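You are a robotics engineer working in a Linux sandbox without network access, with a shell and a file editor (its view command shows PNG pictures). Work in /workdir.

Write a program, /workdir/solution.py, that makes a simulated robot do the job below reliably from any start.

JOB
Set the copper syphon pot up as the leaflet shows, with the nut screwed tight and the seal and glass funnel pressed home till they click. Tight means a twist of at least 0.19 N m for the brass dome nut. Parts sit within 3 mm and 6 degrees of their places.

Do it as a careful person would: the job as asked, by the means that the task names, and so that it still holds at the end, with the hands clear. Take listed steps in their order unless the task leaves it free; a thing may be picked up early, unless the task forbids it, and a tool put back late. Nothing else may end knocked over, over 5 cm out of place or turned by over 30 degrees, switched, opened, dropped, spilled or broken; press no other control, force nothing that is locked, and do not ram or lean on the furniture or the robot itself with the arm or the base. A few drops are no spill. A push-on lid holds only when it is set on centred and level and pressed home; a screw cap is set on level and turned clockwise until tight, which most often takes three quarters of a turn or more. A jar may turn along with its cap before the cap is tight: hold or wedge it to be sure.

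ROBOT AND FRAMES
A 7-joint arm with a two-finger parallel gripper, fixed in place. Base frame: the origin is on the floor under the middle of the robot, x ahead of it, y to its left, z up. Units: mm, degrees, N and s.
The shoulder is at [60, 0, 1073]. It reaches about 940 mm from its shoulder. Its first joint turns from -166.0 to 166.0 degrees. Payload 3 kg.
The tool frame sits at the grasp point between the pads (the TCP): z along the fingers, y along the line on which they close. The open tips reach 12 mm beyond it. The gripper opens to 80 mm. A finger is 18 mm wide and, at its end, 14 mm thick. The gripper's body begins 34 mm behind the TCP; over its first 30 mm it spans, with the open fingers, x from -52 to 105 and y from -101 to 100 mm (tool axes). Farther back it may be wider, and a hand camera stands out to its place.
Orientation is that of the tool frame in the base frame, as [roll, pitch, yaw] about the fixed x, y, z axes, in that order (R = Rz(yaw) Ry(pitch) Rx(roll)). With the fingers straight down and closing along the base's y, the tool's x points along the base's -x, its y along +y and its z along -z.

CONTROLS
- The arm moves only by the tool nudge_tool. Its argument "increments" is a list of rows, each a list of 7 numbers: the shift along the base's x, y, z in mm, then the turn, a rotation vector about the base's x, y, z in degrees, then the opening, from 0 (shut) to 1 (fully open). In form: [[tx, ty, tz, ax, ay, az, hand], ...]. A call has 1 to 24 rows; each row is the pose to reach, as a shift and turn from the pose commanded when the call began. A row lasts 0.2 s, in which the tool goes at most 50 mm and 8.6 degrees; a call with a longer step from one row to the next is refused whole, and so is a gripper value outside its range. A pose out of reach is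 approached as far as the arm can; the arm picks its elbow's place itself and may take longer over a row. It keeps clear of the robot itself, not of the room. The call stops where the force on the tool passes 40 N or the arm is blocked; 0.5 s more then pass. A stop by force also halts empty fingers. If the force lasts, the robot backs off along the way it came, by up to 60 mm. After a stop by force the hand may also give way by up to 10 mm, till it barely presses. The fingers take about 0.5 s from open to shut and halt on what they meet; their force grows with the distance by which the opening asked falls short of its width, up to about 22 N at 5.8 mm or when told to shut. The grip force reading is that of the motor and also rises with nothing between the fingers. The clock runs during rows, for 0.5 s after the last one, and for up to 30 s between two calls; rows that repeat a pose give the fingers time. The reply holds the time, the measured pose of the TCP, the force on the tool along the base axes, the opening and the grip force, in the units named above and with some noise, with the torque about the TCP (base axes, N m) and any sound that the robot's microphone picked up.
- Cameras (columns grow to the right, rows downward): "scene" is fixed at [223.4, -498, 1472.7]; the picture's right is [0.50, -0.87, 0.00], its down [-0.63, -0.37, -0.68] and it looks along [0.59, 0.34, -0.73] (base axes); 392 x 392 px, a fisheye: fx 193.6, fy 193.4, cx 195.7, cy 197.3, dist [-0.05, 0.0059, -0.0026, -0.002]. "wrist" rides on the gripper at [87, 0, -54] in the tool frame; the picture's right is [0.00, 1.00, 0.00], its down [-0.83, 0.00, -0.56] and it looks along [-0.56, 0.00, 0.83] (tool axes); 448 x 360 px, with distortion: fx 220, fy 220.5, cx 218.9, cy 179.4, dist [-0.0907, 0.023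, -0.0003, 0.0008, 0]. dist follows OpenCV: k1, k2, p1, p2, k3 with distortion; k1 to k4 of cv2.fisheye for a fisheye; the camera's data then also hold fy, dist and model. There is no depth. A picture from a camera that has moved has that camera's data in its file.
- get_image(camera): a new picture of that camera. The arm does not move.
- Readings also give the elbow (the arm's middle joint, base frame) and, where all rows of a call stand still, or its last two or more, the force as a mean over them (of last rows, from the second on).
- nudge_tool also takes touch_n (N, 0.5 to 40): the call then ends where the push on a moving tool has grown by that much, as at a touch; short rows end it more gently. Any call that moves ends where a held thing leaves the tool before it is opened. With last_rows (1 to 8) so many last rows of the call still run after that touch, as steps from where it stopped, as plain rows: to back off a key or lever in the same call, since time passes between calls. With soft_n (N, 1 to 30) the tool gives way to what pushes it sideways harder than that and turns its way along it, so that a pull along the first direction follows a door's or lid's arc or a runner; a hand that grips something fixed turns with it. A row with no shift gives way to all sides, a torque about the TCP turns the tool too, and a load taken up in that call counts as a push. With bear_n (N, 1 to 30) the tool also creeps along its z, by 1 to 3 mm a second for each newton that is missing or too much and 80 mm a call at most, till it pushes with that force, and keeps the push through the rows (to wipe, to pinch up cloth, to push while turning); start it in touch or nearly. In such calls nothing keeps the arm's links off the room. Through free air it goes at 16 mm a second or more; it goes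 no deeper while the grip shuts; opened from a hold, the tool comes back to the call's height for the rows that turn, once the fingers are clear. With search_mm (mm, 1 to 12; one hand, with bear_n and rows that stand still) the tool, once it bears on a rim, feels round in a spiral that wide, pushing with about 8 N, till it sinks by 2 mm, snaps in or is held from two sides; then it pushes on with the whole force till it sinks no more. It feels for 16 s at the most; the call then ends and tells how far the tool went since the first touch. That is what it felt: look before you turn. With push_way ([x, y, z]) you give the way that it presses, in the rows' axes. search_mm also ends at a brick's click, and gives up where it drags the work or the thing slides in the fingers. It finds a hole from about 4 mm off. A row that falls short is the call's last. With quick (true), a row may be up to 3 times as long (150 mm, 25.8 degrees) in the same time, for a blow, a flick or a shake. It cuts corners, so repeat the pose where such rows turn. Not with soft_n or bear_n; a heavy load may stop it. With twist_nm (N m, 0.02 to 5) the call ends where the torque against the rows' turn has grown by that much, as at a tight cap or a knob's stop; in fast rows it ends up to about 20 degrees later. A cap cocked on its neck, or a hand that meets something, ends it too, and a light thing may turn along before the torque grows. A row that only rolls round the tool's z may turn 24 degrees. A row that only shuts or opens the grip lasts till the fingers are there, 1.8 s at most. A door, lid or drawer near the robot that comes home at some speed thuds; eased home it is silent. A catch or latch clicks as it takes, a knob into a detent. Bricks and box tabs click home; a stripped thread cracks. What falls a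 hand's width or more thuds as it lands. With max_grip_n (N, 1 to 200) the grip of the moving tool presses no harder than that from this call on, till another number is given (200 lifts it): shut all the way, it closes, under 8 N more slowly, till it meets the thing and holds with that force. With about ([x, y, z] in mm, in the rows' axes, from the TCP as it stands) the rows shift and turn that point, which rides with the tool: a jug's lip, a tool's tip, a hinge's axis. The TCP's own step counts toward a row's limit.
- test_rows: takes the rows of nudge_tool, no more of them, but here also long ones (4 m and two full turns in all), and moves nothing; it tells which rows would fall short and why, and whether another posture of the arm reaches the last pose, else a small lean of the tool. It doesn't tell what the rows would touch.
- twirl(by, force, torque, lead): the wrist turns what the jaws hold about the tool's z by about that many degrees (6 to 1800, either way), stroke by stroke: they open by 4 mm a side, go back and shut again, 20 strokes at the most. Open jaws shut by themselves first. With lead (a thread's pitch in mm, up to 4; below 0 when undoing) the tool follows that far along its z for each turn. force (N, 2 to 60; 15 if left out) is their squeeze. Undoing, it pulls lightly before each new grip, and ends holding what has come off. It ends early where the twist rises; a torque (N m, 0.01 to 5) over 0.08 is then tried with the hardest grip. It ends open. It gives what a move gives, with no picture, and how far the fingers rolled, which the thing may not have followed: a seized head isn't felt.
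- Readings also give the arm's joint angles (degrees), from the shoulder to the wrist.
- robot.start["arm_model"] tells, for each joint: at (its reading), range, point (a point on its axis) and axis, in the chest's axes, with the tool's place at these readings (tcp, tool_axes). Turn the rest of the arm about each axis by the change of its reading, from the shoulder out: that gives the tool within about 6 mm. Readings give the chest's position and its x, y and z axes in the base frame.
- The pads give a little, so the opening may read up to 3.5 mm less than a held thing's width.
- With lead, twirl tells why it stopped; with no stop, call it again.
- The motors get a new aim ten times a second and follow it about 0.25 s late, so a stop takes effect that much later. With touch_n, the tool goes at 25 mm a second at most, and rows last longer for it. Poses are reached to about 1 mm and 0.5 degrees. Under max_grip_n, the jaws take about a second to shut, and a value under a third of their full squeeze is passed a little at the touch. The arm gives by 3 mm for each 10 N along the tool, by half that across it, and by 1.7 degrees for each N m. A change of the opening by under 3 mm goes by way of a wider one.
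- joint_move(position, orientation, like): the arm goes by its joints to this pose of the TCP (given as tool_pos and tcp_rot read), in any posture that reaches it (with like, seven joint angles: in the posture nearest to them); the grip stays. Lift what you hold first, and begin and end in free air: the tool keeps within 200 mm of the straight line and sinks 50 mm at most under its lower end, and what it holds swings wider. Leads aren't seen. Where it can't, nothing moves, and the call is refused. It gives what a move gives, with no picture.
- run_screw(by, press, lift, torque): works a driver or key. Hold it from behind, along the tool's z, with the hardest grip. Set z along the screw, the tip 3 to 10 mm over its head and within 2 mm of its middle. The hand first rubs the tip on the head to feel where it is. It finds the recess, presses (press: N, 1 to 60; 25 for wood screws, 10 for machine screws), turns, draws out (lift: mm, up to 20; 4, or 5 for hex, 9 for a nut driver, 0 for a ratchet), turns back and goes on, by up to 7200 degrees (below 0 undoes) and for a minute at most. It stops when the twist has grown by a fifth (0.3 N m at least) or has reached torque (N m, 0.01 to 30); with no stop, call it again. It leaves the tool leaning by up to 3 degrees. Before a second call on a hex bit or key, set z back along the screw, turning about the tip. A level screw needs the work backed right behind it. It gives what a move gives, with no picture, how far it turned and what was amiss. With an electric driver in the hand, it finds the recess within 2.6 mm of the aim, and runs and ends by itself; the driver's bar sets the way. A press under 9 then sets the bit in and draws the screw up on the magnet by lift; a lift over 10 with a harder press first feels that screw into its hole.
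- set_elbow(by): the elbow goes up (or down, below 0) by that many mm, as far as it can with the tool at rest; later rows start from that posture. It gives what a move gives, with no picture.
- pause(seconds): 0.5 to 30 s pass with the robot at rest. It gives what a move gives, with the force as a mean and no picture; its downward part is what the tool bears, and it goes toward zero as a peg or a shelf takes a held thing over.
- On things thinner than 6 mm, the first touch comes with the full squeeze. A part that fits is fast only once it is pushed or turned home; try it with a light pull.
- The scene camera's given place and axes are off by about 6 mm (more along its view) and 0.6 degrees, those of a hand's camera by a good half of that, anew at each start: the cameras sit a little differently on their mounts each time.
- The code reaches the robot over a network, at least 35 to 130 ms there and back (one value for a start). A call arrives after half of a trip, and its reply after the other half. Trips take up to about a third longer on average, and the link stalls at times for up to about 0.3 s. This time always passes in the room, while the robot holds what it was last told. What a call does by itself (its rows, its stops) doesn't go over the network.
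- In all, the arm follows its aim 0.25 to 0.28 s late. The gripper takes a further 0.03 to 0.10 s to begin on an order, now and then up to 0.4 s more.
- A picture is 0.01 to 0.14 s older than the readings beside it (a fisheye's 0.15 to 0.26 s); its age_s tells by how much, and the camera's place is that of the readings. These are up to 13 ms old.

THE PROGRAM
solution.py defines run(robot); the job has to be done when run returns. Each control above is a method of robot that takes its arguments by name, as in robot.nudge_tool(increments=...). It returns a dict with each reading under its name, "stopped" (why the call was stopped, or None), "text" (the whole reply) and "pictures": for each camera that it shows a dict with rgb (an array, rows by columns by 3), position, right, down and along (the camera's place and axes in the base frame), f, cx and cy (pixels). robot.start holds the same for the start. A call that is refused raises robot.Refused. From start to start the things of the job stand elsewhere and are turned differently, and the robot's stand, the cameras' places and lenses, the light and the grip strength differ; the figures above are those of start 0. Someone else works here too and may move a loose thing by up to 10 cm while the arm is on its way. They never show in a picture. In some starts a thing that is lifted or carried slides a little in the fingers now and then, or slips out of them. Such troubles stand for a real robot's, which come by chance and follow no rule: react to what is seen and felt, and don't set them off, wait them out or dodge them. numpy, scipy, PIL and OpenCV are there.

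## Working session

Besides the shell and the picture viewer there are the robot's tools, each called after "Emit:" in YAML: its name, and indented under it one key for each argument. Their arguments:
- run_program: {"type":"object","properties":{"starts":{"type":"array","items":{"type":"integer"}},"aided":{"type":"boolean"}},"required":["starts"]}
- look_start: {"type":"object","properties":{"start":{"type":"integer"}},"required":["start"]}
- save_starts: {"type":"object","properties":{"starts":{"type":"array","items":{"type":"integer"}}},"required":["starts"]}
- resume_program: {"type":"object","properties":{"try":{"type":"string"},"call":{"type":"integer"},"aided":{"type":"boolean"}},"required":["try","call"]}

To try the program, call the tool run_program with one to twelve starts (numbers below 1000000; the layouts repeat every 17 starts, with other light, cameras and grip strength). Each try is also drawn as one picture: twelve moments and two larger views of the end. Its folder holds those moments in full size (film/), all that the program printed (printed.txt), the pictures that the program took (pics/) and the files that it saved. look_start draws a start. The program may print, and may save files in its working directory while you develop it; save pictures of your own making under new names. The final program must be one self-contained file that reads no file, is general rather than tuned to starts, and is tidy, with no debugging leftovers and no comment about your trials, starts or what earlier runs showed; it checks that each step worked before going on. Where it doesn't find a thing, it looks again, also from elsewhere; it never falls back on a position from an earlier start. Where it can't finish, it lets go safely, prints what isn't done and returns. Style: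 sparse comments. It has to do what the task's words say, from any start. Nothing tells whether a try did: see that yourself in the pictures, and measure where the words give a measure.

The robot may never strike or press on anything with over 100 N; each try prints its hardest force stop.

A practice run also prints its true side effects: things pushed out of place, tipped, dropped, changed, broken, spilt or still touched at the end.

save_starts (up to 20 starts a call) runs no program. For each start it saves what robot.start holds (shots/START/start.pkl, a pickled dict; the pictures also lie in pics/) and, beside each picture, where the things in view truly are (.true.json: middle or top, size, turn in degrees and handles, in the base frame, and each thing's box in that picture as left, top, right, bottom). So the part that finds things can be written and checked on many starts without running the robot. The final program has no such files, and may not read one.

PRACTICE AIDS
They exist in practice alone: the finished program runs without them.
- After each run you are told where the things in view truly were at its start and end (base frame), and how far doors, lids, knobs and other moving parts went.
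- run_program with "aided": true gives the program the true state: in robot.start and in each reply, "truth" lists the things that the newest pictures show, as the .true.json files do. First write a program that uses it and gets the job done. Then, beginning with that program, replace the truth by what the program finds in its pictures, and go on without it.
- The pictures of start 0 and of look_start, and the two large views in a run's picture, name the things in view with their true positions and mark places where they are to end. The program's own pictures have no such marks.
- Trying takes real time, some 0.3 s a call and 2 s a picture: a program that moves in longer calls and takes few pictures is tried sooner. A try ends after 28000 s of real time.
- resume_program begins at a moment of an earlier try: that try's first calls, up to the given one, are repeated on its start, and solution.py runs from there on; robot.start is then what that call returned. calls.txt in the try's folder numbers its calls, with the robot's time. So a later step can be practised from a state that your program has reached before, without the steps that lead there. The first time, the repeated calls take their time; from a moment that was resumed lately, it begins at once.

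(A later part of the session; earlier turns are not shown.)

```bash
cd /workdir && cat src/20_parts.py; cat dev/load.py
```

```text
# ---------------------------------------------------------------- the parts

TABLE_HEIGHT = 750.0
POST, HEARTH, TUBE = (-58, 0), (18, 0), (68, 36)
PLINTH, BOARD_TOP = 18.0, 20.0
FORK_OUTLINE = (arc(0, 0, 13.8, 40, 320, 15) + arc(76, 0, 32.8, 195.8, 318, 12) + [(93, -21)]
                + arc(76, 0, 23.8, -62, -298, 20) + [(93, 21)] + arc(76, 0, 32.8, 42, 164.2, 12))
PADDLE = [(-4.5, 84), (4.5, 84), (11, 104), (11, 132), (8, 138.5), (3, 140), (-3, 140), (-8, 138.5), (-11, 132), (-11, 104)]
POST_SOLID = Lathe([(0, 18), (15.5, 18), (15.5, 21), (10, 26), (8.2, 44), (11.6, 75), (12.4, 105), (12, 134), (8.1, 168),
                    (8.1, 187), (12.8, 187), (12.8, 190), (0, 190)], POST)
CRADLE_SOLID = Lathe([(8, 20), (13.5, 20), (13.5, 120), (8, 120)], (-40, 20))

SHAPES = {
    "stand": Shape(
        Prism([rounded(87.5, 57.3, 23), arc(*HEARTH, 29.6, 360, 10, 36)], 4, PLINTH),
        Lathe([(0, 4), (31, 4), (31, 13), (0, 13)], HEARTH),
        POST_SOLID,
        Prism([square(*POST, 6)], 190, 198.5),
        Lathe([(0, 198), (3.9, 198), (3.9, 208), (2.9, 209.2), (0, 209.2)], POST),
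        Lathe([(7, 18), (9.3, 18), (9.3, 60), (7, 60)], TUBE)),
    "board": Shape(Prism([rounded(115, 56, 8)], 0, BOARD_TOP), CRADLE_SOLID),
    "burner": Shape(Lathe([(0, 0), (26.8, 0), (28, 1.2), (28, 24), (24.4, 24), (24.4, 29), (23.4, 31.4), (18.2, 33.8),
                           (13.2, 34.6), (13.2, 38.2), (8.6, 38.2), (7.5, 36.5), (7.5, 18), (0, 18)])),
    "wick holder": Shape(Lathe([(0, 0), (6.5, 0), (6.5, 14), (11, 14), (11, 24.1), (5.4, 24.1), (5.4, 33.7), (3.7, 33.7),
                                (3.7, 38.5), (0, 38.5)])),
    "snuffer": Shape(Lathe([(0, 19), (7.4, 19), (7.4, 0), (9.9, 0), (9.9, 18), (8.8, 20.2), (6.7, 22), (3, 22.8), (0, 23)])),
    "windscreen": Shape(Lathe([(25.4, 0), (28.1, 0), (28.1, 54), (25.4, 54)])),
    "fork arm": Shape(Prism([FORK_OUTLINE, square(0, 0, 6.5)[::-1]], 0, 8.9)),
    "nut": Shape(Lathe([(0, 12), (4.8, 12), (4.8, 0), (10.7, 0), (13, 2.4), (13, 14.5), (12.1, 16.9), (9.3, 20.2), (4.6, 21.9),
                        (0, 22)]), core=Lathe([(0, 0), (9, 0), (9, 12), (13, 12), (13, 17), (9, 22), (0, 22)])),
    "globe": Shape(
        Lathe([(0, 0)] + arc(0, 39, 39.8, -75, 62, 14) + [(18.3, 93), (0, 93)], glass=True),
        Lathe([(16.8, 93.5), (22.2, 93.5), (22.2, 100.5), (27.8, 100.5), (27.8, 112), (16.8, 112)])),
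    "seal": Shape(Lathe([(7.6, 0), (13.7, 0), (16, 11), (20.7, 11), (20.7, 20.1), (9.6, 20.1), (7.6, 17.8)])),
    "funnel": Shape(
        Lathe([(0, 0), (6.7, 0), (6.7, 98), (0, 98)], glass=True),
        Lathe([(0, 98), (12.8, 98), (12.8, 107), (0, 107)]),
        Lathe([(7, 107), (12, 107), (22, 110), (30, 116), (34, 124), (35.9, 135), (35.9, 209.3), (34, 209.3), (33.6, 134),
               (32, 125), (27.5, 118.5), (21, 113), (7, 109)], glass=True),
        Lathe(np.add(rounded(1.3, 1.65, 0.9), (35, 209.3)))),
    "filter": Shape(Lathe([(0, 0), (3, 0), (3, 16.5), (18.7, 16.5), (18.7, 19), (2.4, 21), (2.4, 81.3), (6.7, 81.3), (6.7, 93),
                           (5.2, 95), (0, 95)])),
    "lid": Shape(Lathe([(0, 0), (31, 0), (31, 7.3), (37.4, 7.3), (37.4, 9.8), (25.2, 13.1), (10, 15), (4.8, 16), (4.8, 17.6),
                        (8.3, 17.6), (8.3, 27.3), (0, 27.3)])),
    "stirrer": Shape(Lathe([(0, 0), (5, 0), (5, 85), (0, 85)]), Prism([PADDLE], -2, 2, axes=(0, 2, 1))),
}
ON_BOARD = {"wick holder": (-14, -34, 6), "globe": (60, -12, 12), "funnel": (-40, 20, 22), "filter": (-92, -28, 5),
            "stirrer": (14, 36, 3)}
ON_TABLE = ["windscreen", "burner", "lid", "fork arm", "seal", "nut", "snuffer"]
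# The slants at which a loose part can lie, each with the greatest slant from which it settles there.
RESTS = {"windscreen": {0: 32, 90: 180}, "burner": {0: 45, 90: 100, 146: 150, 180: 180}, "lid": {0: 75, 149: 152, 180: 180},
         "fork arm": {0: 180}, "seal": {0: 33, 58: 75, 90: 100, 180: 180}, "nut": {0: 30, 72: 82, 90: 102, 180: 180},
         "snuffer": {0: 24, 90: 104, 180: 180}}
LEANS = {name: range(18, max(rests), 18) or (-18, -9, 9, 18) for name, rests in RESTS.items()}  # against something else
COPPER = (0.53, -0.56)  # logarithms of red and of blue over green
TINTS = {"burner": COPPER, "lid": COPPER, "fork arm": COPPER, "windscreen": (0.3, -0.3), "seal": (0.85, -0.25),
         "nut": (0.29, -0.8), "snuffer": (0.11, -0.11)}
import glob, pickle, sys, time
for _f in sorted(glob.glob('/workdir/src/[1-8]*.py')): exec(compile(open(_f).read(),_f,'exec'))
MOUNT = pose((86.8, 0, -54.1), np.array([[0, 1, 0], [-0.82681, 0, -0.56248], [-0.56248, 0, 0.82681]]).T)
def given(p): return pose(p['position'],Rotation.from_matrix(np.array([p['right'],p['down'],p['along']]).T).as_matrix())
def views_of(S,mount=MOUNT):
    """old shots (no pause): tool from the camera's place, with the constant bias taken out"""
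    G=[given(x['pic'])@inv(MOUNT) for x in S]; d=np.median([x['p']-g[:3,3] for x,g in zip(S,G)],0); w=np.median([rotvec(x['R']@g[:3,:3].T) for x,g in zip(S,G)],0)
    V=[View(x['pic'],pose(g[:3,3]+d,turn(*w)@g[:3,:3]),x.get('width') or 80,mount) for x,g in zip(S,G)]
    for v,x in zip(V,S): v.name,v.truth,v.fresh=x.get('name'),x.get('truth'),x.get('fresh')
    return V
def run_views(run,mount=MOUNT): return views_of(pickle.load(open(glob.glob(f'/workdir/runs/{run}*/shots.pkl')[0],'rb')),mount)
def overlay(view,shape,T,others=(),size=420,label=''):
    P,n=view.outline(shape,T,others); k=view.sees(P); uv=view.project(P)
    if k.sum()<3: k[:]=True
    if len(uv)==0: uv=view.project(apply(T,shape.skin)); k=np.ones(len(uv),bool)
    lo,hi=uv[k].min(0),uv[k].max(0); c=(lo+hi)/2; h=max((hi-lo).max()/2+8,20); sc=size/(2*h)
    M=np.array([[-sc,0,size/2+sc*c[0]],[0,-sc,size/2+sc*c[1]]])
    im=cv2.warpAffine(view.rgb,M,(size,size),flags=cv2.INTER_CUBIC)
    for p,ok in zip(uv@M[:,:2].T+M[:,2],k): cv2.circle(im,tuple((np.clip(p,-999,9999)*16).round().astype(int).tolist()),16,(0,255,255) if ok else (255,0,255),-1,cv2.LINE_AA,4)
    cv2.putText(im,label,(3,14),0,.45,(0,0,0),3);cv2.putText(im,label,(3,14),0,.45,(255,255,0),1)
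    return im
def sheet(ims,cols=4,f='/workdir/tmp/s.png'):
    ims=list(ims)
    while len(ims)%cols: ims.append(np.zeros_like(ims[0]))
    cv2.imwrite(f,np.vstack([np.hstack(ims[i:i+cols]) for i in range(0,len(ims),cols)])[...,::-1])
KEY={'holder':'wick holder','arm':'fork arm'}
def true_pose(t):
    n=t['name'].split()[-1]; n=KEY.get(n,n)
    if n not in SHAPES: return n,None
    R=turn(z=t['yaw']); return n,pose(np.array(t['centre'])-R@SHAPES[n].middle,R)
def true_poses(ts):
    d={n:T for n,T in map(true_pose,ts) if T is not None}
    for t in ts:
        n,T=true_pose(t)
        if T is not None and t['tilt']<1: d[n][2,3]=t['foot_top_z'][0]
    return d
def survey(s, mount=None):
    f=sorted(glob.glob(f'/workdir/runs/02[01]_start{s}/shots.pkl'))[0]; S=pickle.load(open(f,'rb'))
    if mount is None: mount=pickle.load(open('/workdir/tmp/cal.pkl','rb'))[s]
    return views_of(S,mount),S[-1]['truth']
def six(C): return np.r_[C[:3,3],rotvec(C[:3,:3])]
np.set_printoptions(suppress=True,linewidth=170,precision=2)
def shots(run):
    S=pickle.load(open(glob.glob(f'/workdir/runs/{run}/shots.pkl')[0],'rb'))
    for x in S:
        x['tool']=pose(x['p'],x['R'])
        if np.ndim(x['pic']['rgb'])<3: x['pic']['rgb']=cv2.imdecode(x['pic']['rgb'],1)
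    return S
def view_of(x,mount=None): return View(x['pic'],x['tool'],x['width'],x['mount'] if mount is None else mount)
def truth_of(x,n):
    t=x['truth'].get(n)
    if t is None or t['name'] not in x['fresh']: return None
    T=pose(np.array(t['centre'])-turn(z=t['yaw'])@SHAPES[n].middle,turn(z=t['yaw']))
    if n=='stand': T[2,3]=750
    return T
```

```bash
cd /workdir && cat src/60_bench.py src/65_scout.py
```

```text
# ---------------------------------------------------------------- keeping clear

BACKDROP = Shape(Prism([[(135, 0), (520, 0), (520, 290), (290, 290)]], -30, 450, axes=(1, 2, 0)),
                 Prism([[(290, 0), (520, 0), (520, 290), (290, 290)]], -400, -30, axes=(1, 2, 0)))


class Bench:
    """What stands on the table, and how much room it leaves the arm."""

    def __init__(self, chain):
        self.chain, self.places, self.table = chain, {}, TABLE_HEIGHT

    def things(self, *skip):
        return [(SHAPES[name], place) for name, place in self.places.items() if name not in skip]

    def vacant(self, name, spots):
        """Which spots have the table, the stand or the board right under them, and leave room for this thing."""
        free, borne = np.ones(len(spots), bool), spots[:, 2] < self.table + 1
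        if "stand" in self.places and name != "stand":
            free = BACKDROP.distance(apply(inv(self.places["stand"]), spots + 5 * UP)) > 0
        for shape, place in self.things(name):
            local = apply(inv(place), spots)
            if shape.round:
                free &= (norm(local[:, :2]) > shape.hi[0] + 5) | (local[:, 2] < -10)
            else:
                free &= shape.distance(local + 5 * UP) > 3
                borne |= (shape.distance(local - 2 * UP) < 0) & (shape.distance(local + 2 * UP) > 1)
        return free & borne

    def gap(self, points, skip=(), girth=None):
        girth = np.zeros(len(points)) if girth is None else girth
        gap = min(60.0, (points[:, 2] - girth).min() - self.table)
        lo, hi = points.min(0), points.max(0)
        behind = [(BACKDROP, self.places["stand"])] if "stand" in self.places else []
        for shape, place in self.things(*skip) + behind:
            middle, reach = apply(place, shape.middle), gap + girth.max()
            if norm(middle - np.clip(middle, lo, hi)) - shape.radius < reach:
                local = apply(inv(place), points)
                near = ((local > shape.lo - reach) & (local < shape.hi + reach)).all(1)
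                if near.any():
                    gap = min(gap, (shape.distance(local[near]) - girth[near]).min())
        return gap

    def room(self, T, width, name):
        """Clearance of the hand as it works on a part; its fingertips may come close to what is below."""
        fingers = apply(T, finger_points(width))
        if self.gap(fingers, [name]) < 0.3:
            return -1.0
        return min(self.gap(apply(T, HAND_SKIN), [name]), 2 * self.gap(fingers + 10 * UP, [name]))

    def trace(self, stops, q):
        """The arm's clearances along a path and the posture at its end; no posture if the joints can't follow."""
        gaps = []
        for T in [stops[0]] + [T for A, B in zip(stops, stops[1:]) for T in stride(A, B, 20, 6)]:
            q = self.chain.solve(T, q)
            if q is None or (gaps and self.chain.slack(q) < 2):
                return np.array([-99.0]), None
            gaps.append(self.gap(self.chain.links(q), girth=Chain.GIRTH))
        return np.array(gaps), q

    def detours(self, A, B):
        def via(T, rise, inward):
            top = max(A[2, 3], B[2, 3]) + rise
            return shifted(T, np.r_[-inward * unit(T[:2, 3] - self.chain.shoulder[:2]), top - T[2, 3]])

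        ways = [[A, B]]
        for rise, inward in itertools.product((0, 50, 110, 180, 260, 340), (0, 60, 130, 220)):
            a, b = via(A, rise, inward), via(B, rise, inward)
            ways += [[A, a, B], [A, b, B], [A, a, b, B]]
            if inward:
                ways += [[A, via(A, rise, 0), b, B], [A, a, via(B, rise, 0), B]]
        ways = [way for way in ways if all(self.chain.stretch(T) < 714 for T in way)]
        return sorted(ways, key=lambda way: sum(apart(*leg)[0] + 30 for leg in zip(way, way[1:])))

    def route(self, A, q, stops, load):
        """A clear way from A to the first stop, in a posture that can go on through the other stops."""
        ends = [(T[:3, 3], 0.9 * self.gap(apply(T, load)) - 1) for T in (A, stops[0])]
        gaps = {}

        def clear(T, margin):
            key = T.round(3).tobytes()
            if key not in gaps:
                gaps[key] = self.gap(apply(T, load))
            return gaps[key] >= min(margin, *(gap + 0.1 * norm(T[:3, 3] - p) for p, gap in ends))

        ways, tries = self.detours(A, stops[0]), 0
        for margin, way in itertools.product((28, 14, 6), ways):
            if all(clear(T, margin) for leg in zip(way, way[1:]) for T in stride(*leg, 18, 6)[::-1]):
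                room, there = self.trace(way, q)
                if there is not None and room.min() > min(15, room[0] - 2) and self.trace(stops, there)[0].min() > 12:
                    return way[1:]
                tries += 1
                if tries > 9:
                    break
        return None

    def perches(self, T, q, load):
        """Poses high over the table: with the hand turned as at T, then with the whole arm raised from posture q."""
        out, drop = T[:2, 3] - self.chain.shoulder[:2], -(load @ T[2, :3]).min()
        for height, radius in itertools.product((400, 330, 260, 470), (min(norm(out), 620), 540, 690, 460)):
            yield pose((*(self.chain.shoulder[:2] + unit(out) * radius), self.table + height + drop), T[:3, :3])
        for rise in (22, 30, 15, 38):
            yield self.chain.forward(q - rise * np.eye(7)[1])[0]

    def postures(self, stops):
        """The postures in which the arm can work through these stops."""
        for q in self.chain.postures(stops[0]):
            gaps, end = self.trace(stops, q)
            if gaps.min() > 20 and min(self.chain.slack(q), self.chain.slack(end)) > 8:
                yield q

    def can_swing(self, q, goal, load):
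        return all(self.gap(apply(self.chain.forward(leg)[0], load)) > 45 and self.gap(self.chain.links(leg), girth=Chain.GIRTH) > 35
                   for leg in np.linspace(q, goal, int(abs(goal - q).max() / 6) + 2))

    def change_posture(self, A, q, stops, load):
        """A way up from A, and a posture to swing into there that leads down to the stops."""
        ways = filter(None, (self.route(A, q, [T], load) for T in self.perches(A, q, load)))
        ups = [(way, self.trace([A, *way], q)[1]) for way in itertools.islice(ways, 4)]
        for goal in self.postures(stops):
            for T in self.perches(stops[0], goal, load):
                high = self.trace([stops[0], T], goal)[1]
                if high is not None and self.chain.slack(high) > min(12, self.chain.slack(goal) - 2):
                    way = next((way for way, up in ups if self.can_swing(up, high, load)), None)
                    if way and self.route(T, high, stops, load):
                        return way, high
        raise Trouble("no clear way")

    def best(self, options):
        """Of (merit, stops) pairs, the best that the arm can reach."""
        for merit, stops in sorted(options, key=lambda option: -option[0])[:30]:
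            if merit > -99 and next(self.postures(stops), None) is not None:
                return merit, stops
        return -99.0, None


# ---------------------------------------------------------------- finding things

BEARINGS = (45, 0, 90, -45, 135, -90)
# Hand places from the stand, in axes that point away from the robot, with the hand's yaw and lean.
VANTAGES = [((-131, 160, 350), -45, -10), ((-25, 171, 370), -85, 0), ((-128, -118, 350), 45, 10),
            ((-36, 42, 370), 140, -15), ((-56, 20, 370), 190, 0)]
LOOKOUTS = [((-130, 0, 0), 0, 0), ((-60, 90, 0), -60, 0), ((-60, -90, 0), 60, 0), ((-40, 0, 40), 170, -10)]
SURE, CERTAIN = 0.33, 0.42  # shares of matching edges


class Scout:
    """Moves the hand about and keeps the map of the table up to date."""

    def __init__(self, robot):
        self.robot, self.arm = robot, Arm(robot)
        self.bench = Bench(self.arm.chain)
        self.places = self.bench.places
        self.held = self.hold = None
        self.homes = []

    def load(self):
        points = [HAND_SKIN, finger_points(max(self.arm.opening, self.arm.width))]
        return np.vstack(points + ([apply(self.hold, SHAPES[self.held].skin)] if self.held else []))

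    def travel(self, *stops):
        """Brings the hand to the first stop, in a posture that can go on through the others."""
        arm, bench, load = self.arm, self.bench, self.load()
        for _ in range(3):
            way = bench.route(arm.tool, arm.joints, stops, load)
            if way:
                return arm.go(*way, step=35 if self.held else 45)
            way, posture = bench.change_posture(arm.tool, arm.joints, stops, load)
            arm.go(*way)
            arm.swing(posture)
        raise Trouble("no clear way")

    def fit(self, name, T, views, shift, turns=(0, 0, 0), R=np.eye(3), **options):
        """The pose near T that suits the pictures best, and how well it does (0 to 1)."""
        shape, others = SHAPES[name], self.bench.things(name)
        if self.held not in (None, name):
            others.append((SHAPES[self.held], views[0].tool @ self.hold))
        turns = (*turns[:2], 0 if shape.round and abs(T[2, 2]) > 0.95 else turns[2])
        return refine(shape, T, views, freedom(shift, turns, R), others, **options)

    def fit_level(self, name, T, views, spread, spin, **options):
        """Fits a thing whose height is known. One level look tells too little about how far off it is."""
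        sight = unit(apply(T, SHAPES[name].middle) - views[0].eye)
        depth = spread if len(views) > 1 or sight[2] < -0.45 else 0.1
        axes = turn(z=heading(sight))
        offsets = (0, -2.5, 2.5) if name == "funnel" and depth > 2 else (0,)  # Its thin rim has near false matches.
        fits = [self.fit(name, shifted(T, d * axes[:, 0]), views, (depth, spread, 0), (0, 0, spin), axes, **options) for d in offsets]
        return max(fits, key=lambda fit: fit[1] - 0.01 * norm((fit[0] - T)[:3, 3]))

    def rank(self, name, starts, views, spread):
        """Guesses at where a thing is, fitted to the pictures: (share, pose), the best first."""
        shape, fits = SHAPES[name], []
        for T in starts:
            first = np.clip(0.8 * spread * views[0].focal[0] / norm(T[:3, 3] - views[0].eye), 4, 12)
            T, share = self.fit_level(name, T, views, spread, 6, reaches=(first, first / 2, 2.5, 2, 1.5))
            if name in TINTS and len(starts) > 1:
                share *= np.exp(-(max(0, norm(tint(shape, T, views) - TINTS[name]) - 0.18) / 0.2) ** 2)
            fits.append((share, T))
        return sorted(fits, key=lambda fit: -fit[0])

    def settle_on(self, name, starts, views, spread):
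        return next((T for share, T in self.rank(name, starts, views, spread) if share > SURE), None)

    def sightings(self, name, views, around, reach, count, slants=None):
        """Searches the pictures for a thing upright on the table or, given slants, fallen anywhere."""
        shape, starts = SHAPES[name], []
        step, vacant = np.clip(shape.radius / 7, min(3.5, reach / 10), 10), lambda spots: self.bench.vacant(name, spots)
        for level, slant in itertools.product((0, PLINTH, BOARD_TOP), slants) if slants else [(0, 0)]:
            def search(views, around, reach, step, yaws, count):
                centre = np.array([*around[:2], self.bench.table + level])
                return scan(shape, views, centre, reach, step, [shape.lying(slant, yaw) for yaw in yaws], vacant, count)

            if shape.round:
                starts += search(views, around, reach, step, range(0, 360, 20) if slant % 180 else [0], count)
                continue
            for T in search(views[:3], around, reach, step, range(0, 360, 9), count + 2):
                starts += search(views, apply(T, shape.middle), 2 * step, step / 2.5, heading(T[:3, 0]) + np.arange(-9, 10, 3), 1)
        return self.rank(name, starts, views, step if shape.round else step / 2.5)

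    def spot(self, name, views, around, reach):
        for share, T in self.sightings(name, views, around, reach, 6):
            if share > SURE:
                self.places[name] = T
                return True
        return False

    def check(self, name, views, guesses=()):
        """Measures a thing anew where the map has it; tells whether it is still there."""
        place = self.settle_on(name, [self.places[name], *guesses], views, 3)
        if place is not None:
            self.places[name] = place
        return place is not None

    def tour(self, vantages, move):
        stand, views = self.places["stand"][:3, 3], []
        for offset, yaw, lean in vantages:
            move(pose(stand + turn(z=heading(stand)) @ offset, aim(heading(stand) + yaw, lean)))
            views.append(self.arm.look())
        return views

    def survey(self):
        arm, places = self.arm, self.places
        arm.go(raised(arm.tool, max(0, TABLE_HEIGHT + 400 - arm.tool[2, 3])))
        for bearing in BEARINGS:
            arm.go(pose(turn(z=bearing) @ [565, 0, TABLE_HEIGHT + 450], aim(bearing)))
            views = [arm.look()]
            if self.spot("stand", views, turn(z=bearing) @ [700, 0, 0], 330):
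                break
        else:
            raise Trouble("the stand is not found")
        views += self.tour(VANTAGES, arm.go)
        arm.mount = calibrate(views, arm.mount)
        places["stand"] = self.fit("stand", places["stand"], views, (8, 8, 10), (0, 0, 6), reaches=(6, 4, 3, 2, 1.5, 1.5))[0]
        if abs(places["stand"][2, 3] - TABLE_HEIGHT) > 2.5:
            self.bench.table = places["stand"][2, 3]
        places["stand"][2, 3] = self.bench.table
        for extra in (None, (40, 0, -30), (-70, 0, 30)):
            if extra:
                views = self.tour([(np.add(offset, extra) + 30 * UP, yaw + 20, lean) for offset, yaw, lean in VANTAGES], arm.go)
            self.take_stock(views)
            if len(places) == len(SHAPES):
                self.homes = [places[name][:3, 3] for name in ON_TABLE]
                return
        raise Trouble("not found: " + ", ".join(name for name in SHAPES if name not in places))

    def take_stock(self, views):
        places, middle = self.places, self.places["stand"][:3, 3]
        if "board" not in places:
            self.spot("board", views, middle, 360)
        for name, offset in ON_BOARD.items():
            if name not in places and "board" in places:
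                guess = places["board"] @ pose(offset)
                place = self.settle_on(name, [guess], views, 3)
                places[name] = guess if place is None else place
        for name in ON_TABLE:
            if name not in places:
                self.spot(name, views, middle, 380)

    def refresh(self, views, but):
        """Notes which of the other loose things in these pictures have been moved."""
        for name in ["board", *ON_TABLE]:
            before = self.places.get(name)
            if name == but or before is None or before[2, 3] > self.bench.table + 5:
                continue
            in_sight = sum(view.sees(apply(before, SHAPES[name].skin)).mean() for view in views) > 1.6
            if in_sight and not self.check(name, views) and self.spot(name, views, before[:3, 3], 110) and name == "board":
                for part, offset in ON_BOARD.items():
                    if part in self.places and apart(self.places[part], before @ pose(offset))[0] < 8:
                        self.places[part] = self.places["board"] @ pose(offset)

    def peer(self, name, middle, views):
        """A close look at a part, from a side that these views lack."""
        options, load = [], self.load()
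        for yaw, lean, back in itertools.product(range(0, 360, 20), (0, 20), (45, 85, 135, 200)):
            T = backed(pose(middle, aim(yaw, lean)), back + SHAPES[name].radius)
            ends = np.array([middle, (T @ self.arm.mount)[:3, 3]])
            if self.bench.gap(apply(T, load)) > 15 and self.arm.chain.stretch(T) < 700:
                hidden = any(shape.hides(apply(inv(place), ends[:1]), apply(inv(place), ends[1]), 4)[0]
                             for shape, place in self.bench.things(name))
                novelty = min([100, *(abs(wrap(yaw - facing(view.tool))) for view in views)])
                options.append((novelty + 150 * (not hidden) - 0.4 * back - 0.1 * abs(wrap(yaw - heading(middle))), [T]))
        stops = self.bench.best(options)[1]
        if stops is None:
            raise Trouble("it cannot be seen from near")
        self.travel(*stops)
        return self.arm.look()

    def judge(self, name, views, middle):
        """How a part lies near this point; it may lean on something."""
        fits = self.sightings(name, views, middle, 22, 2, RESTS[name])
        for _, T in fits[:3] + self.sightings(name, views, middle, 22, 1, LEANS[name])[:3]:
            T, share = self.fit(name, T, views, (3, 3, 4), (10, 10, 10), reaches=(8, 6, 4, 3, 2, 1.5))
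            fits.append((share / 1.1 - 0.02, T))
        return sorted(fits, key=lambda fit: -fit[0])

    def inspect(self, name, T):
        """Looks closely where a part seems to be; tells whether it is there, and notes how it lies."""
        before, self.places[name] = self.places[name], T
        self.arm.opening = 80
        middle, views = apply(T, SHAPES[name].middle), []
        while len(views) < 3:
            views.append(self.peer(name, middle, views))
            fits = self.judge(name, views, middle) if len(views) > 1 else []
            if fits and not any(other > 0.85 * fits[0][0] and T[:3, 2] @ fits[0][1][:3, 2] < 0.8 for other, T in fits):
                break
        found = bool(fits) and fits[0][0] > CERTAIN
        self.places[name] = fits[0][1] if found else before
        return found

    def seek(self, name, around=None, guesses=()):
        """Finds a thing that has left its place: at one of the guesses, else round about a point."""
        around, views, tried = self.places[name][:3, 3] if around is None else around, [], []
        height = max(self.bench.table + 330, around[2] + SHAPES[name].hi[2] + 130 if guesses else 0)
        for offset, yaw, lean in LOOKOUTS:
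            T = pose(turn(z=heading(around)) @ offset + (*around[:2], height), aim(heading(around) + yaw, lean))
            try:
                self.travel(shifted(T, 150 * T[:3, 1]) if self.held else T)  # It looks past what it holds.
            except Trouble:
                continue
            views.append(self.arm.look())
            if len(views) < 2:
                continue
            self.refresh(views, name)
            place = self.settle_on(name, [*guesses] + [self.places[name]] * (name not in RESTS), views, 3)
            if place is not None:
                self.places[name] = place
                return views
            if name not in RESTS:
                if self.spot(name, views, around, 80 * len(views)):
                    return views
                continue
            for slants, reach in [(RESTS[name], 80 * len(views))] + [(LEANS[name], 150)] * (len(views) == 3):
                for share, T in self.sightings(name, views, around, reach, 4, slants)[:6]:
                    middle = apply(T, SHAPES[name].middle)
                    if share > 0.8 * SURE and all(norm(middle - other) > 18 for other in tried):
                        tried.append(middle)
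                        if self.inspect(name, T):
                            return views
        raise Trouble("it is not found")
```

```bash
cd /workdir && r=runs/038_start71; sed -n "$(grep -n '== nut place' $r/log.txt | head -1 | cut -d: -f1),$(grep -n '== globe pick' $r/log.txt | head -1 | cut -d: -f1)p" $r/log.txt | grep -v "shot" | cut -c1-150; r=runs/038_start70;  sed -n "$(grep -n '== seal pick' $r/log.txt | head -1 | cut -d: -f1),$(grep -n '== seal place' $r/log.txt | head -1 | cut -d: -f1)p" $r/log.txt | cut -c1-170
```

```text
[215] == nut place  t 443.20
[218] hold err [0.6, 0.1, 0.3] tilt 0.4/0 [-0.1, -0.2, 14.7] q 0.58 0.59 0.16 0.10 0.61 0.16 0.10
[218] follow stand err [0.9, 1.4, 2.6] tilt 0.0/0 yaw -44.5/-45.0 q 0.53
[222]    nudge_tool {'touch_n': 3} [494.4, 533.8, 971.6] F [0.6, -0.8, -0.2] w 25.00 stopped in row 6: the force on the tool changed by as much as was
[222] depth 7.90 off [0.0, -0.3]
[224] hold err [0.6, 0.8, 0.9] tilt 0.2/0 [-0.1, -0.2, 14.7] q 0.60 0.66 0.18 0.17 0.68 0.18 0.17
[224] depth after 7.90
[225]    nudge_tool {'bear_n': 5} [494.4, 533.8, 971.6] F [-1.09, -0.88, 4.6] w 25.00   
[226]    nudge_tool {'bear_n': 6} [494.4, 533.2, 971.0] F [-0.5, -5.3, 4.0] w 25.00   
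[226] roll -113.10 moment 0.04 grip 20.60 q7 91.20 [494.4, 533.2, 971.0]
[229] nut yaw before 177.00
[230]    twirl {'by': 1000, 'force': 20, 'torque': 0.22, 'lead': 1.25} [493.7, 533.3, 967.1] F [0.35, 0.28, 0.03] w 39.00   1000.00
[232]    twirl {'by': 1000, 'force': 20, 'torque': 0.22, 'lead': 1.25} [493.5, 534.2, 965.1] F [0.14, -0.11, -0.02] w 38.90   990.00
[237]    twirl {'by': 1000, 'force': 20, 'torque': 0.22, 'lead': 1.25} [493.4, 533.7, 966.4] F [-0.01, 0.05, -0.13] w 38.50 the twist at the wrist ros
[240] follow stand err [0.2, 0.4, 2.6] tilt 0.0/0 yaw -44.8/-45.0 q 0.62
[241] clasp [493.7, 534.2, 964.0] [-0.8, 0.6, 0.4] nutyaw -86.00 -45.00
[242] roll -100.00 moment -0.01 grip 0.00 q7 66.50 [494.6, 533.7, 963.3]
[245] follow stand err [1.0, 0.5, 2.6] tilt 0.0/0 yaw -45.1/-45.0 q 0.62
[246] clasp [493.9, 534.4, 964.8] [-0.2, -0.1, -0.0] nutyaw -88.00 -45.00
[247] roll -100.00 moment 0.01 grip 0.00 q7 70.20 [493.9, 534.1, 964.4]
[250] follow stand err [0.9, 0.5, 2.6] tilt 0.0/0 yaw -45.3/-45.0 q 0.61
[254] clasp [493.6, 534.4, 963.1] [-0.5, 0.3, 0.0] nutyaw -90.00 -45.00
[255] roll -100.00 moment 0.03 grip 0.10 q7 70.40 [493.7, 534.0, 964.3]
[258] follow stand err [0.2, 0.4, 2.6] tilt 0.0/0 yaw -45.5/-46.0 q 0.61
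[260] clasp [493.9, 534.9, 963.9] [0.2, -0.2, 0.1] nutyaw -90.00 -46.00
[261] roll -3.00 moment 0.18 grip 20.60 q7 -23.40 [493.9, 534.9, 963.9]
[262] roll -3.00 moment 0.12 grip 20.70 q7 -20.60 [493.9, 534.8, 963.8]
[263] roll -3.00 moment 0.14 grip 21.30 q7 -17.60 [494.0, 534.8, 963.8]
[264] roll -3.00 moment 0.10 grip 20.90 q7 -14.70 [494.1, 534.9, 963.9]
[265] roll -3.00 moment 0.08 grip 20.80 q7 -11.80 [494.2, 534.9, 963.9]
[266] roll -3.00 moment 0.13 grip 20.40 q7 -8.90 [494.3, 534.9, 963.9]
[267] roll -3.00 moment 0.20 grip 20.90 q7 -6.20 [494.2, 534.8, 963.9]
[268] roll -3.00 moment 0.11 grip 21.50 q7 -3.10 [494.2, 534.8, 963.9]
[269] roll -3.00 moment 0.14 grip 20.70 q7 -0.60 [494.1, 534.6, 963.9]
[270] roll -3.00 moment 0.08 grip 21.30 q7 2.40 [494.1, 534.6, 963.9]
[274] follow stand err [0.5, 0.6, 2.6] tilt 0.0/0 yaw -45.6/-46.0 q 0.61
[275] clasp [494.0, 535.2, 963.6] [0.6, -0.1, 0.0] nutyaw -91.00 -46.00
[276] roll -100.00 moment 0.03 grip 0.00 q7 67.50 [492.8, 535.0, 963.8]
[279] follow stand err [0.6, 0.7, 2.6] tilt 0.0/0 yaw -46.1/-46.0 q 0.60
[281] clasp [494.0, 535.6, 963.7] [0.1, -0.3, 0.3] nutyaw -92.00 -46.00
[282] roll -100.00 moment -0.02 grip 0.10 q7 69.50 [493.3, 534.6, 964.0]
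[285] follow stand err [0.3, 0.5, 2.6] tilt 0.0/0 yaw -46.5/-47.0 q 0.60
[286] clasp [493.8, 536.0, 963.8] [-0.5, 0.3, 0.1] nutyaw -93.00 -47.00
[287] roll -100.00 moment 0.01 grip 0.10 q7 70.50 [493.8, 536.6, 963.8]
[290] follow stand err [0.7, 0.6, 2.6] tilt 0.0/0 yaw -47.0/-47.0 q 0.60
[293] clasp [493.5, 536.3, 963.7] [-0.1, 0.3, 0.1] nutyaw -93.00 -47.00
[294] roll -3.00 moment 0.19 grip 20.70 q7 -23.80 [493.5, 536.1, 963.6]
[295] roll -3.00 moment 0.13 grip 20.70 q7 -20.80 [493.5, 536.1, 963.7]
[296] roll -3.00 moment 0.14 grip 21.20 q7 -18.00 [493.6, 536.1, 963.7]
[297] roll -3.00 moment 0.13 grip 20.70 q7 -15.00 [493.6, 536.0, 963.7]
[298] roll -3.00 moment 0.16 grip 21.10 q7 -12.40 [493.6, 536.0, 963.7]
[299] roll -3.00 moment 0.05 grip 21.40 q7 -9.30 [493.7, 535.9, 963.7]
[300] roll -3.00 moment 0.11 grip 21.00 q7 -6.50 [493.6, 535.8, 963.7]
[301] roll -3.00 moment 0.15 grip 20.90 q7 -3.70 [493.7, 535.8, 963.7]
[302] roll -3.00 moment 0.16 grip 20.80 q7 -0.90 [493.7, 535.8, 963.7]
[303] roll -3.00 moment 0.14 grip 21.30 q7 2.00 [493.8, 535.7, 963.7]
[307] follow stand err [0.7, 0.3, 2.6] tilt 0.0/0 yaw -47.2/-47.0 q 0.60
[308] clasp [493.2, 536.1, 964.2] [1.2, -0.5, 0.1] nutyaw -94.00 -47.00
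[309] roll -100.00 moment 0.02 grip 0.10 q7 68.00 [492.5, 536.4, 964.8]
[312] follow stand err [0.6, -0.1, 2.6] tilt 0.0/0 yaw -47.7/-48.0 q 0.61
[315] clasp [492.7, 536.3, 963.7] [-0.8, 0.1, 0.4] nutyaw -95.00 -48.00
[316] roll -3.00 moment 0.22 grip 21.10 q7 -24.40 [492.9, 536.5, 963.7]
[316] release 0.00
[320] follow stand err [0.6, 0.2, 2.6] tilt 0.0/0 yaw -47.3/-48.0 q 0.57
[320] see nut err [0.6, -0.3, -0.0] tilt 0.0/0 q 0.68 0.68
[320] placed err [0.6, -0.3, -0.0] tilt 0.0/0 off seat [0.3, -0.1, 0.0] q  err [0.4, -0.1, 0.4] tilt 0.0/0 yaw -49.4/-50.0 nutyaw -95.00
[320] == globe pick  t 736.20
[265] == seal pick  t 663.50
[267]   shot 43
[268] see seal err [-0.2, -0.2, 0.0] tilt 0.0/0 q 0.78
[278] == seal REGROUP seal: the fingers did not close on it t 683.50
[280] SEEK stand
[282]   shot 44
[285]   shot 45
[286] see lid err [2.2, -0.8, -0.4] tilt 0.0/0 q 0.63
[286] see seal NONE q 0.01
[286] sight seal 0 0.78 t0 h0 [0,0,0]; 0.26 t0 h0 [7,12,0]; 0.23 t0 h0 [-9,12,0]; 0.22 t0 h0 [9,-8,0]; 0.20 t0 h0 [15,2,0]
[286] see stand err [0.4, -0.3, 2.6] tilt 0.0/0 yaw -45.7/-45.0 q 0.64
[286] SEEK seal
[288]   shot 46
[291]   shot 47
[292] see lid err [1.7, -1.0, -0.4] tilt 0.0/0 q 0.67
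[292] see seal NONE q 
[292] sight seal 0 0.71 t0 h0 [1,-1,0]; 0.51 t58 h-179 [5,0,7]; 0.36 t180 h0 [7,2,0]; 0.35 t180 h0 [7,3,0]; 0.35 t90 h180 [5,-1,11]
[294]   shot 48
[297]   shot 49
[298] judge seal 0 0.75 t0 h0 [0,0,0]; 0.68 t2 h178 [0,0,0]; 0.68 t2 h175 [0,0,0]; 0.30 t72 h-161 [5,2,7]; 0.26 t40 h-87 [0,5,-1]
[298] == seal pick  t 731.30
[300]   shot 50
[301] see seal err [-0.0, -0.1, 0.0] tilt 0.0/0 q 0.74
[310]   shot 51
[312] picked 40.30 lean 0 yaw 29.80 q 0.60
[312] == seal place  t 756.00
```

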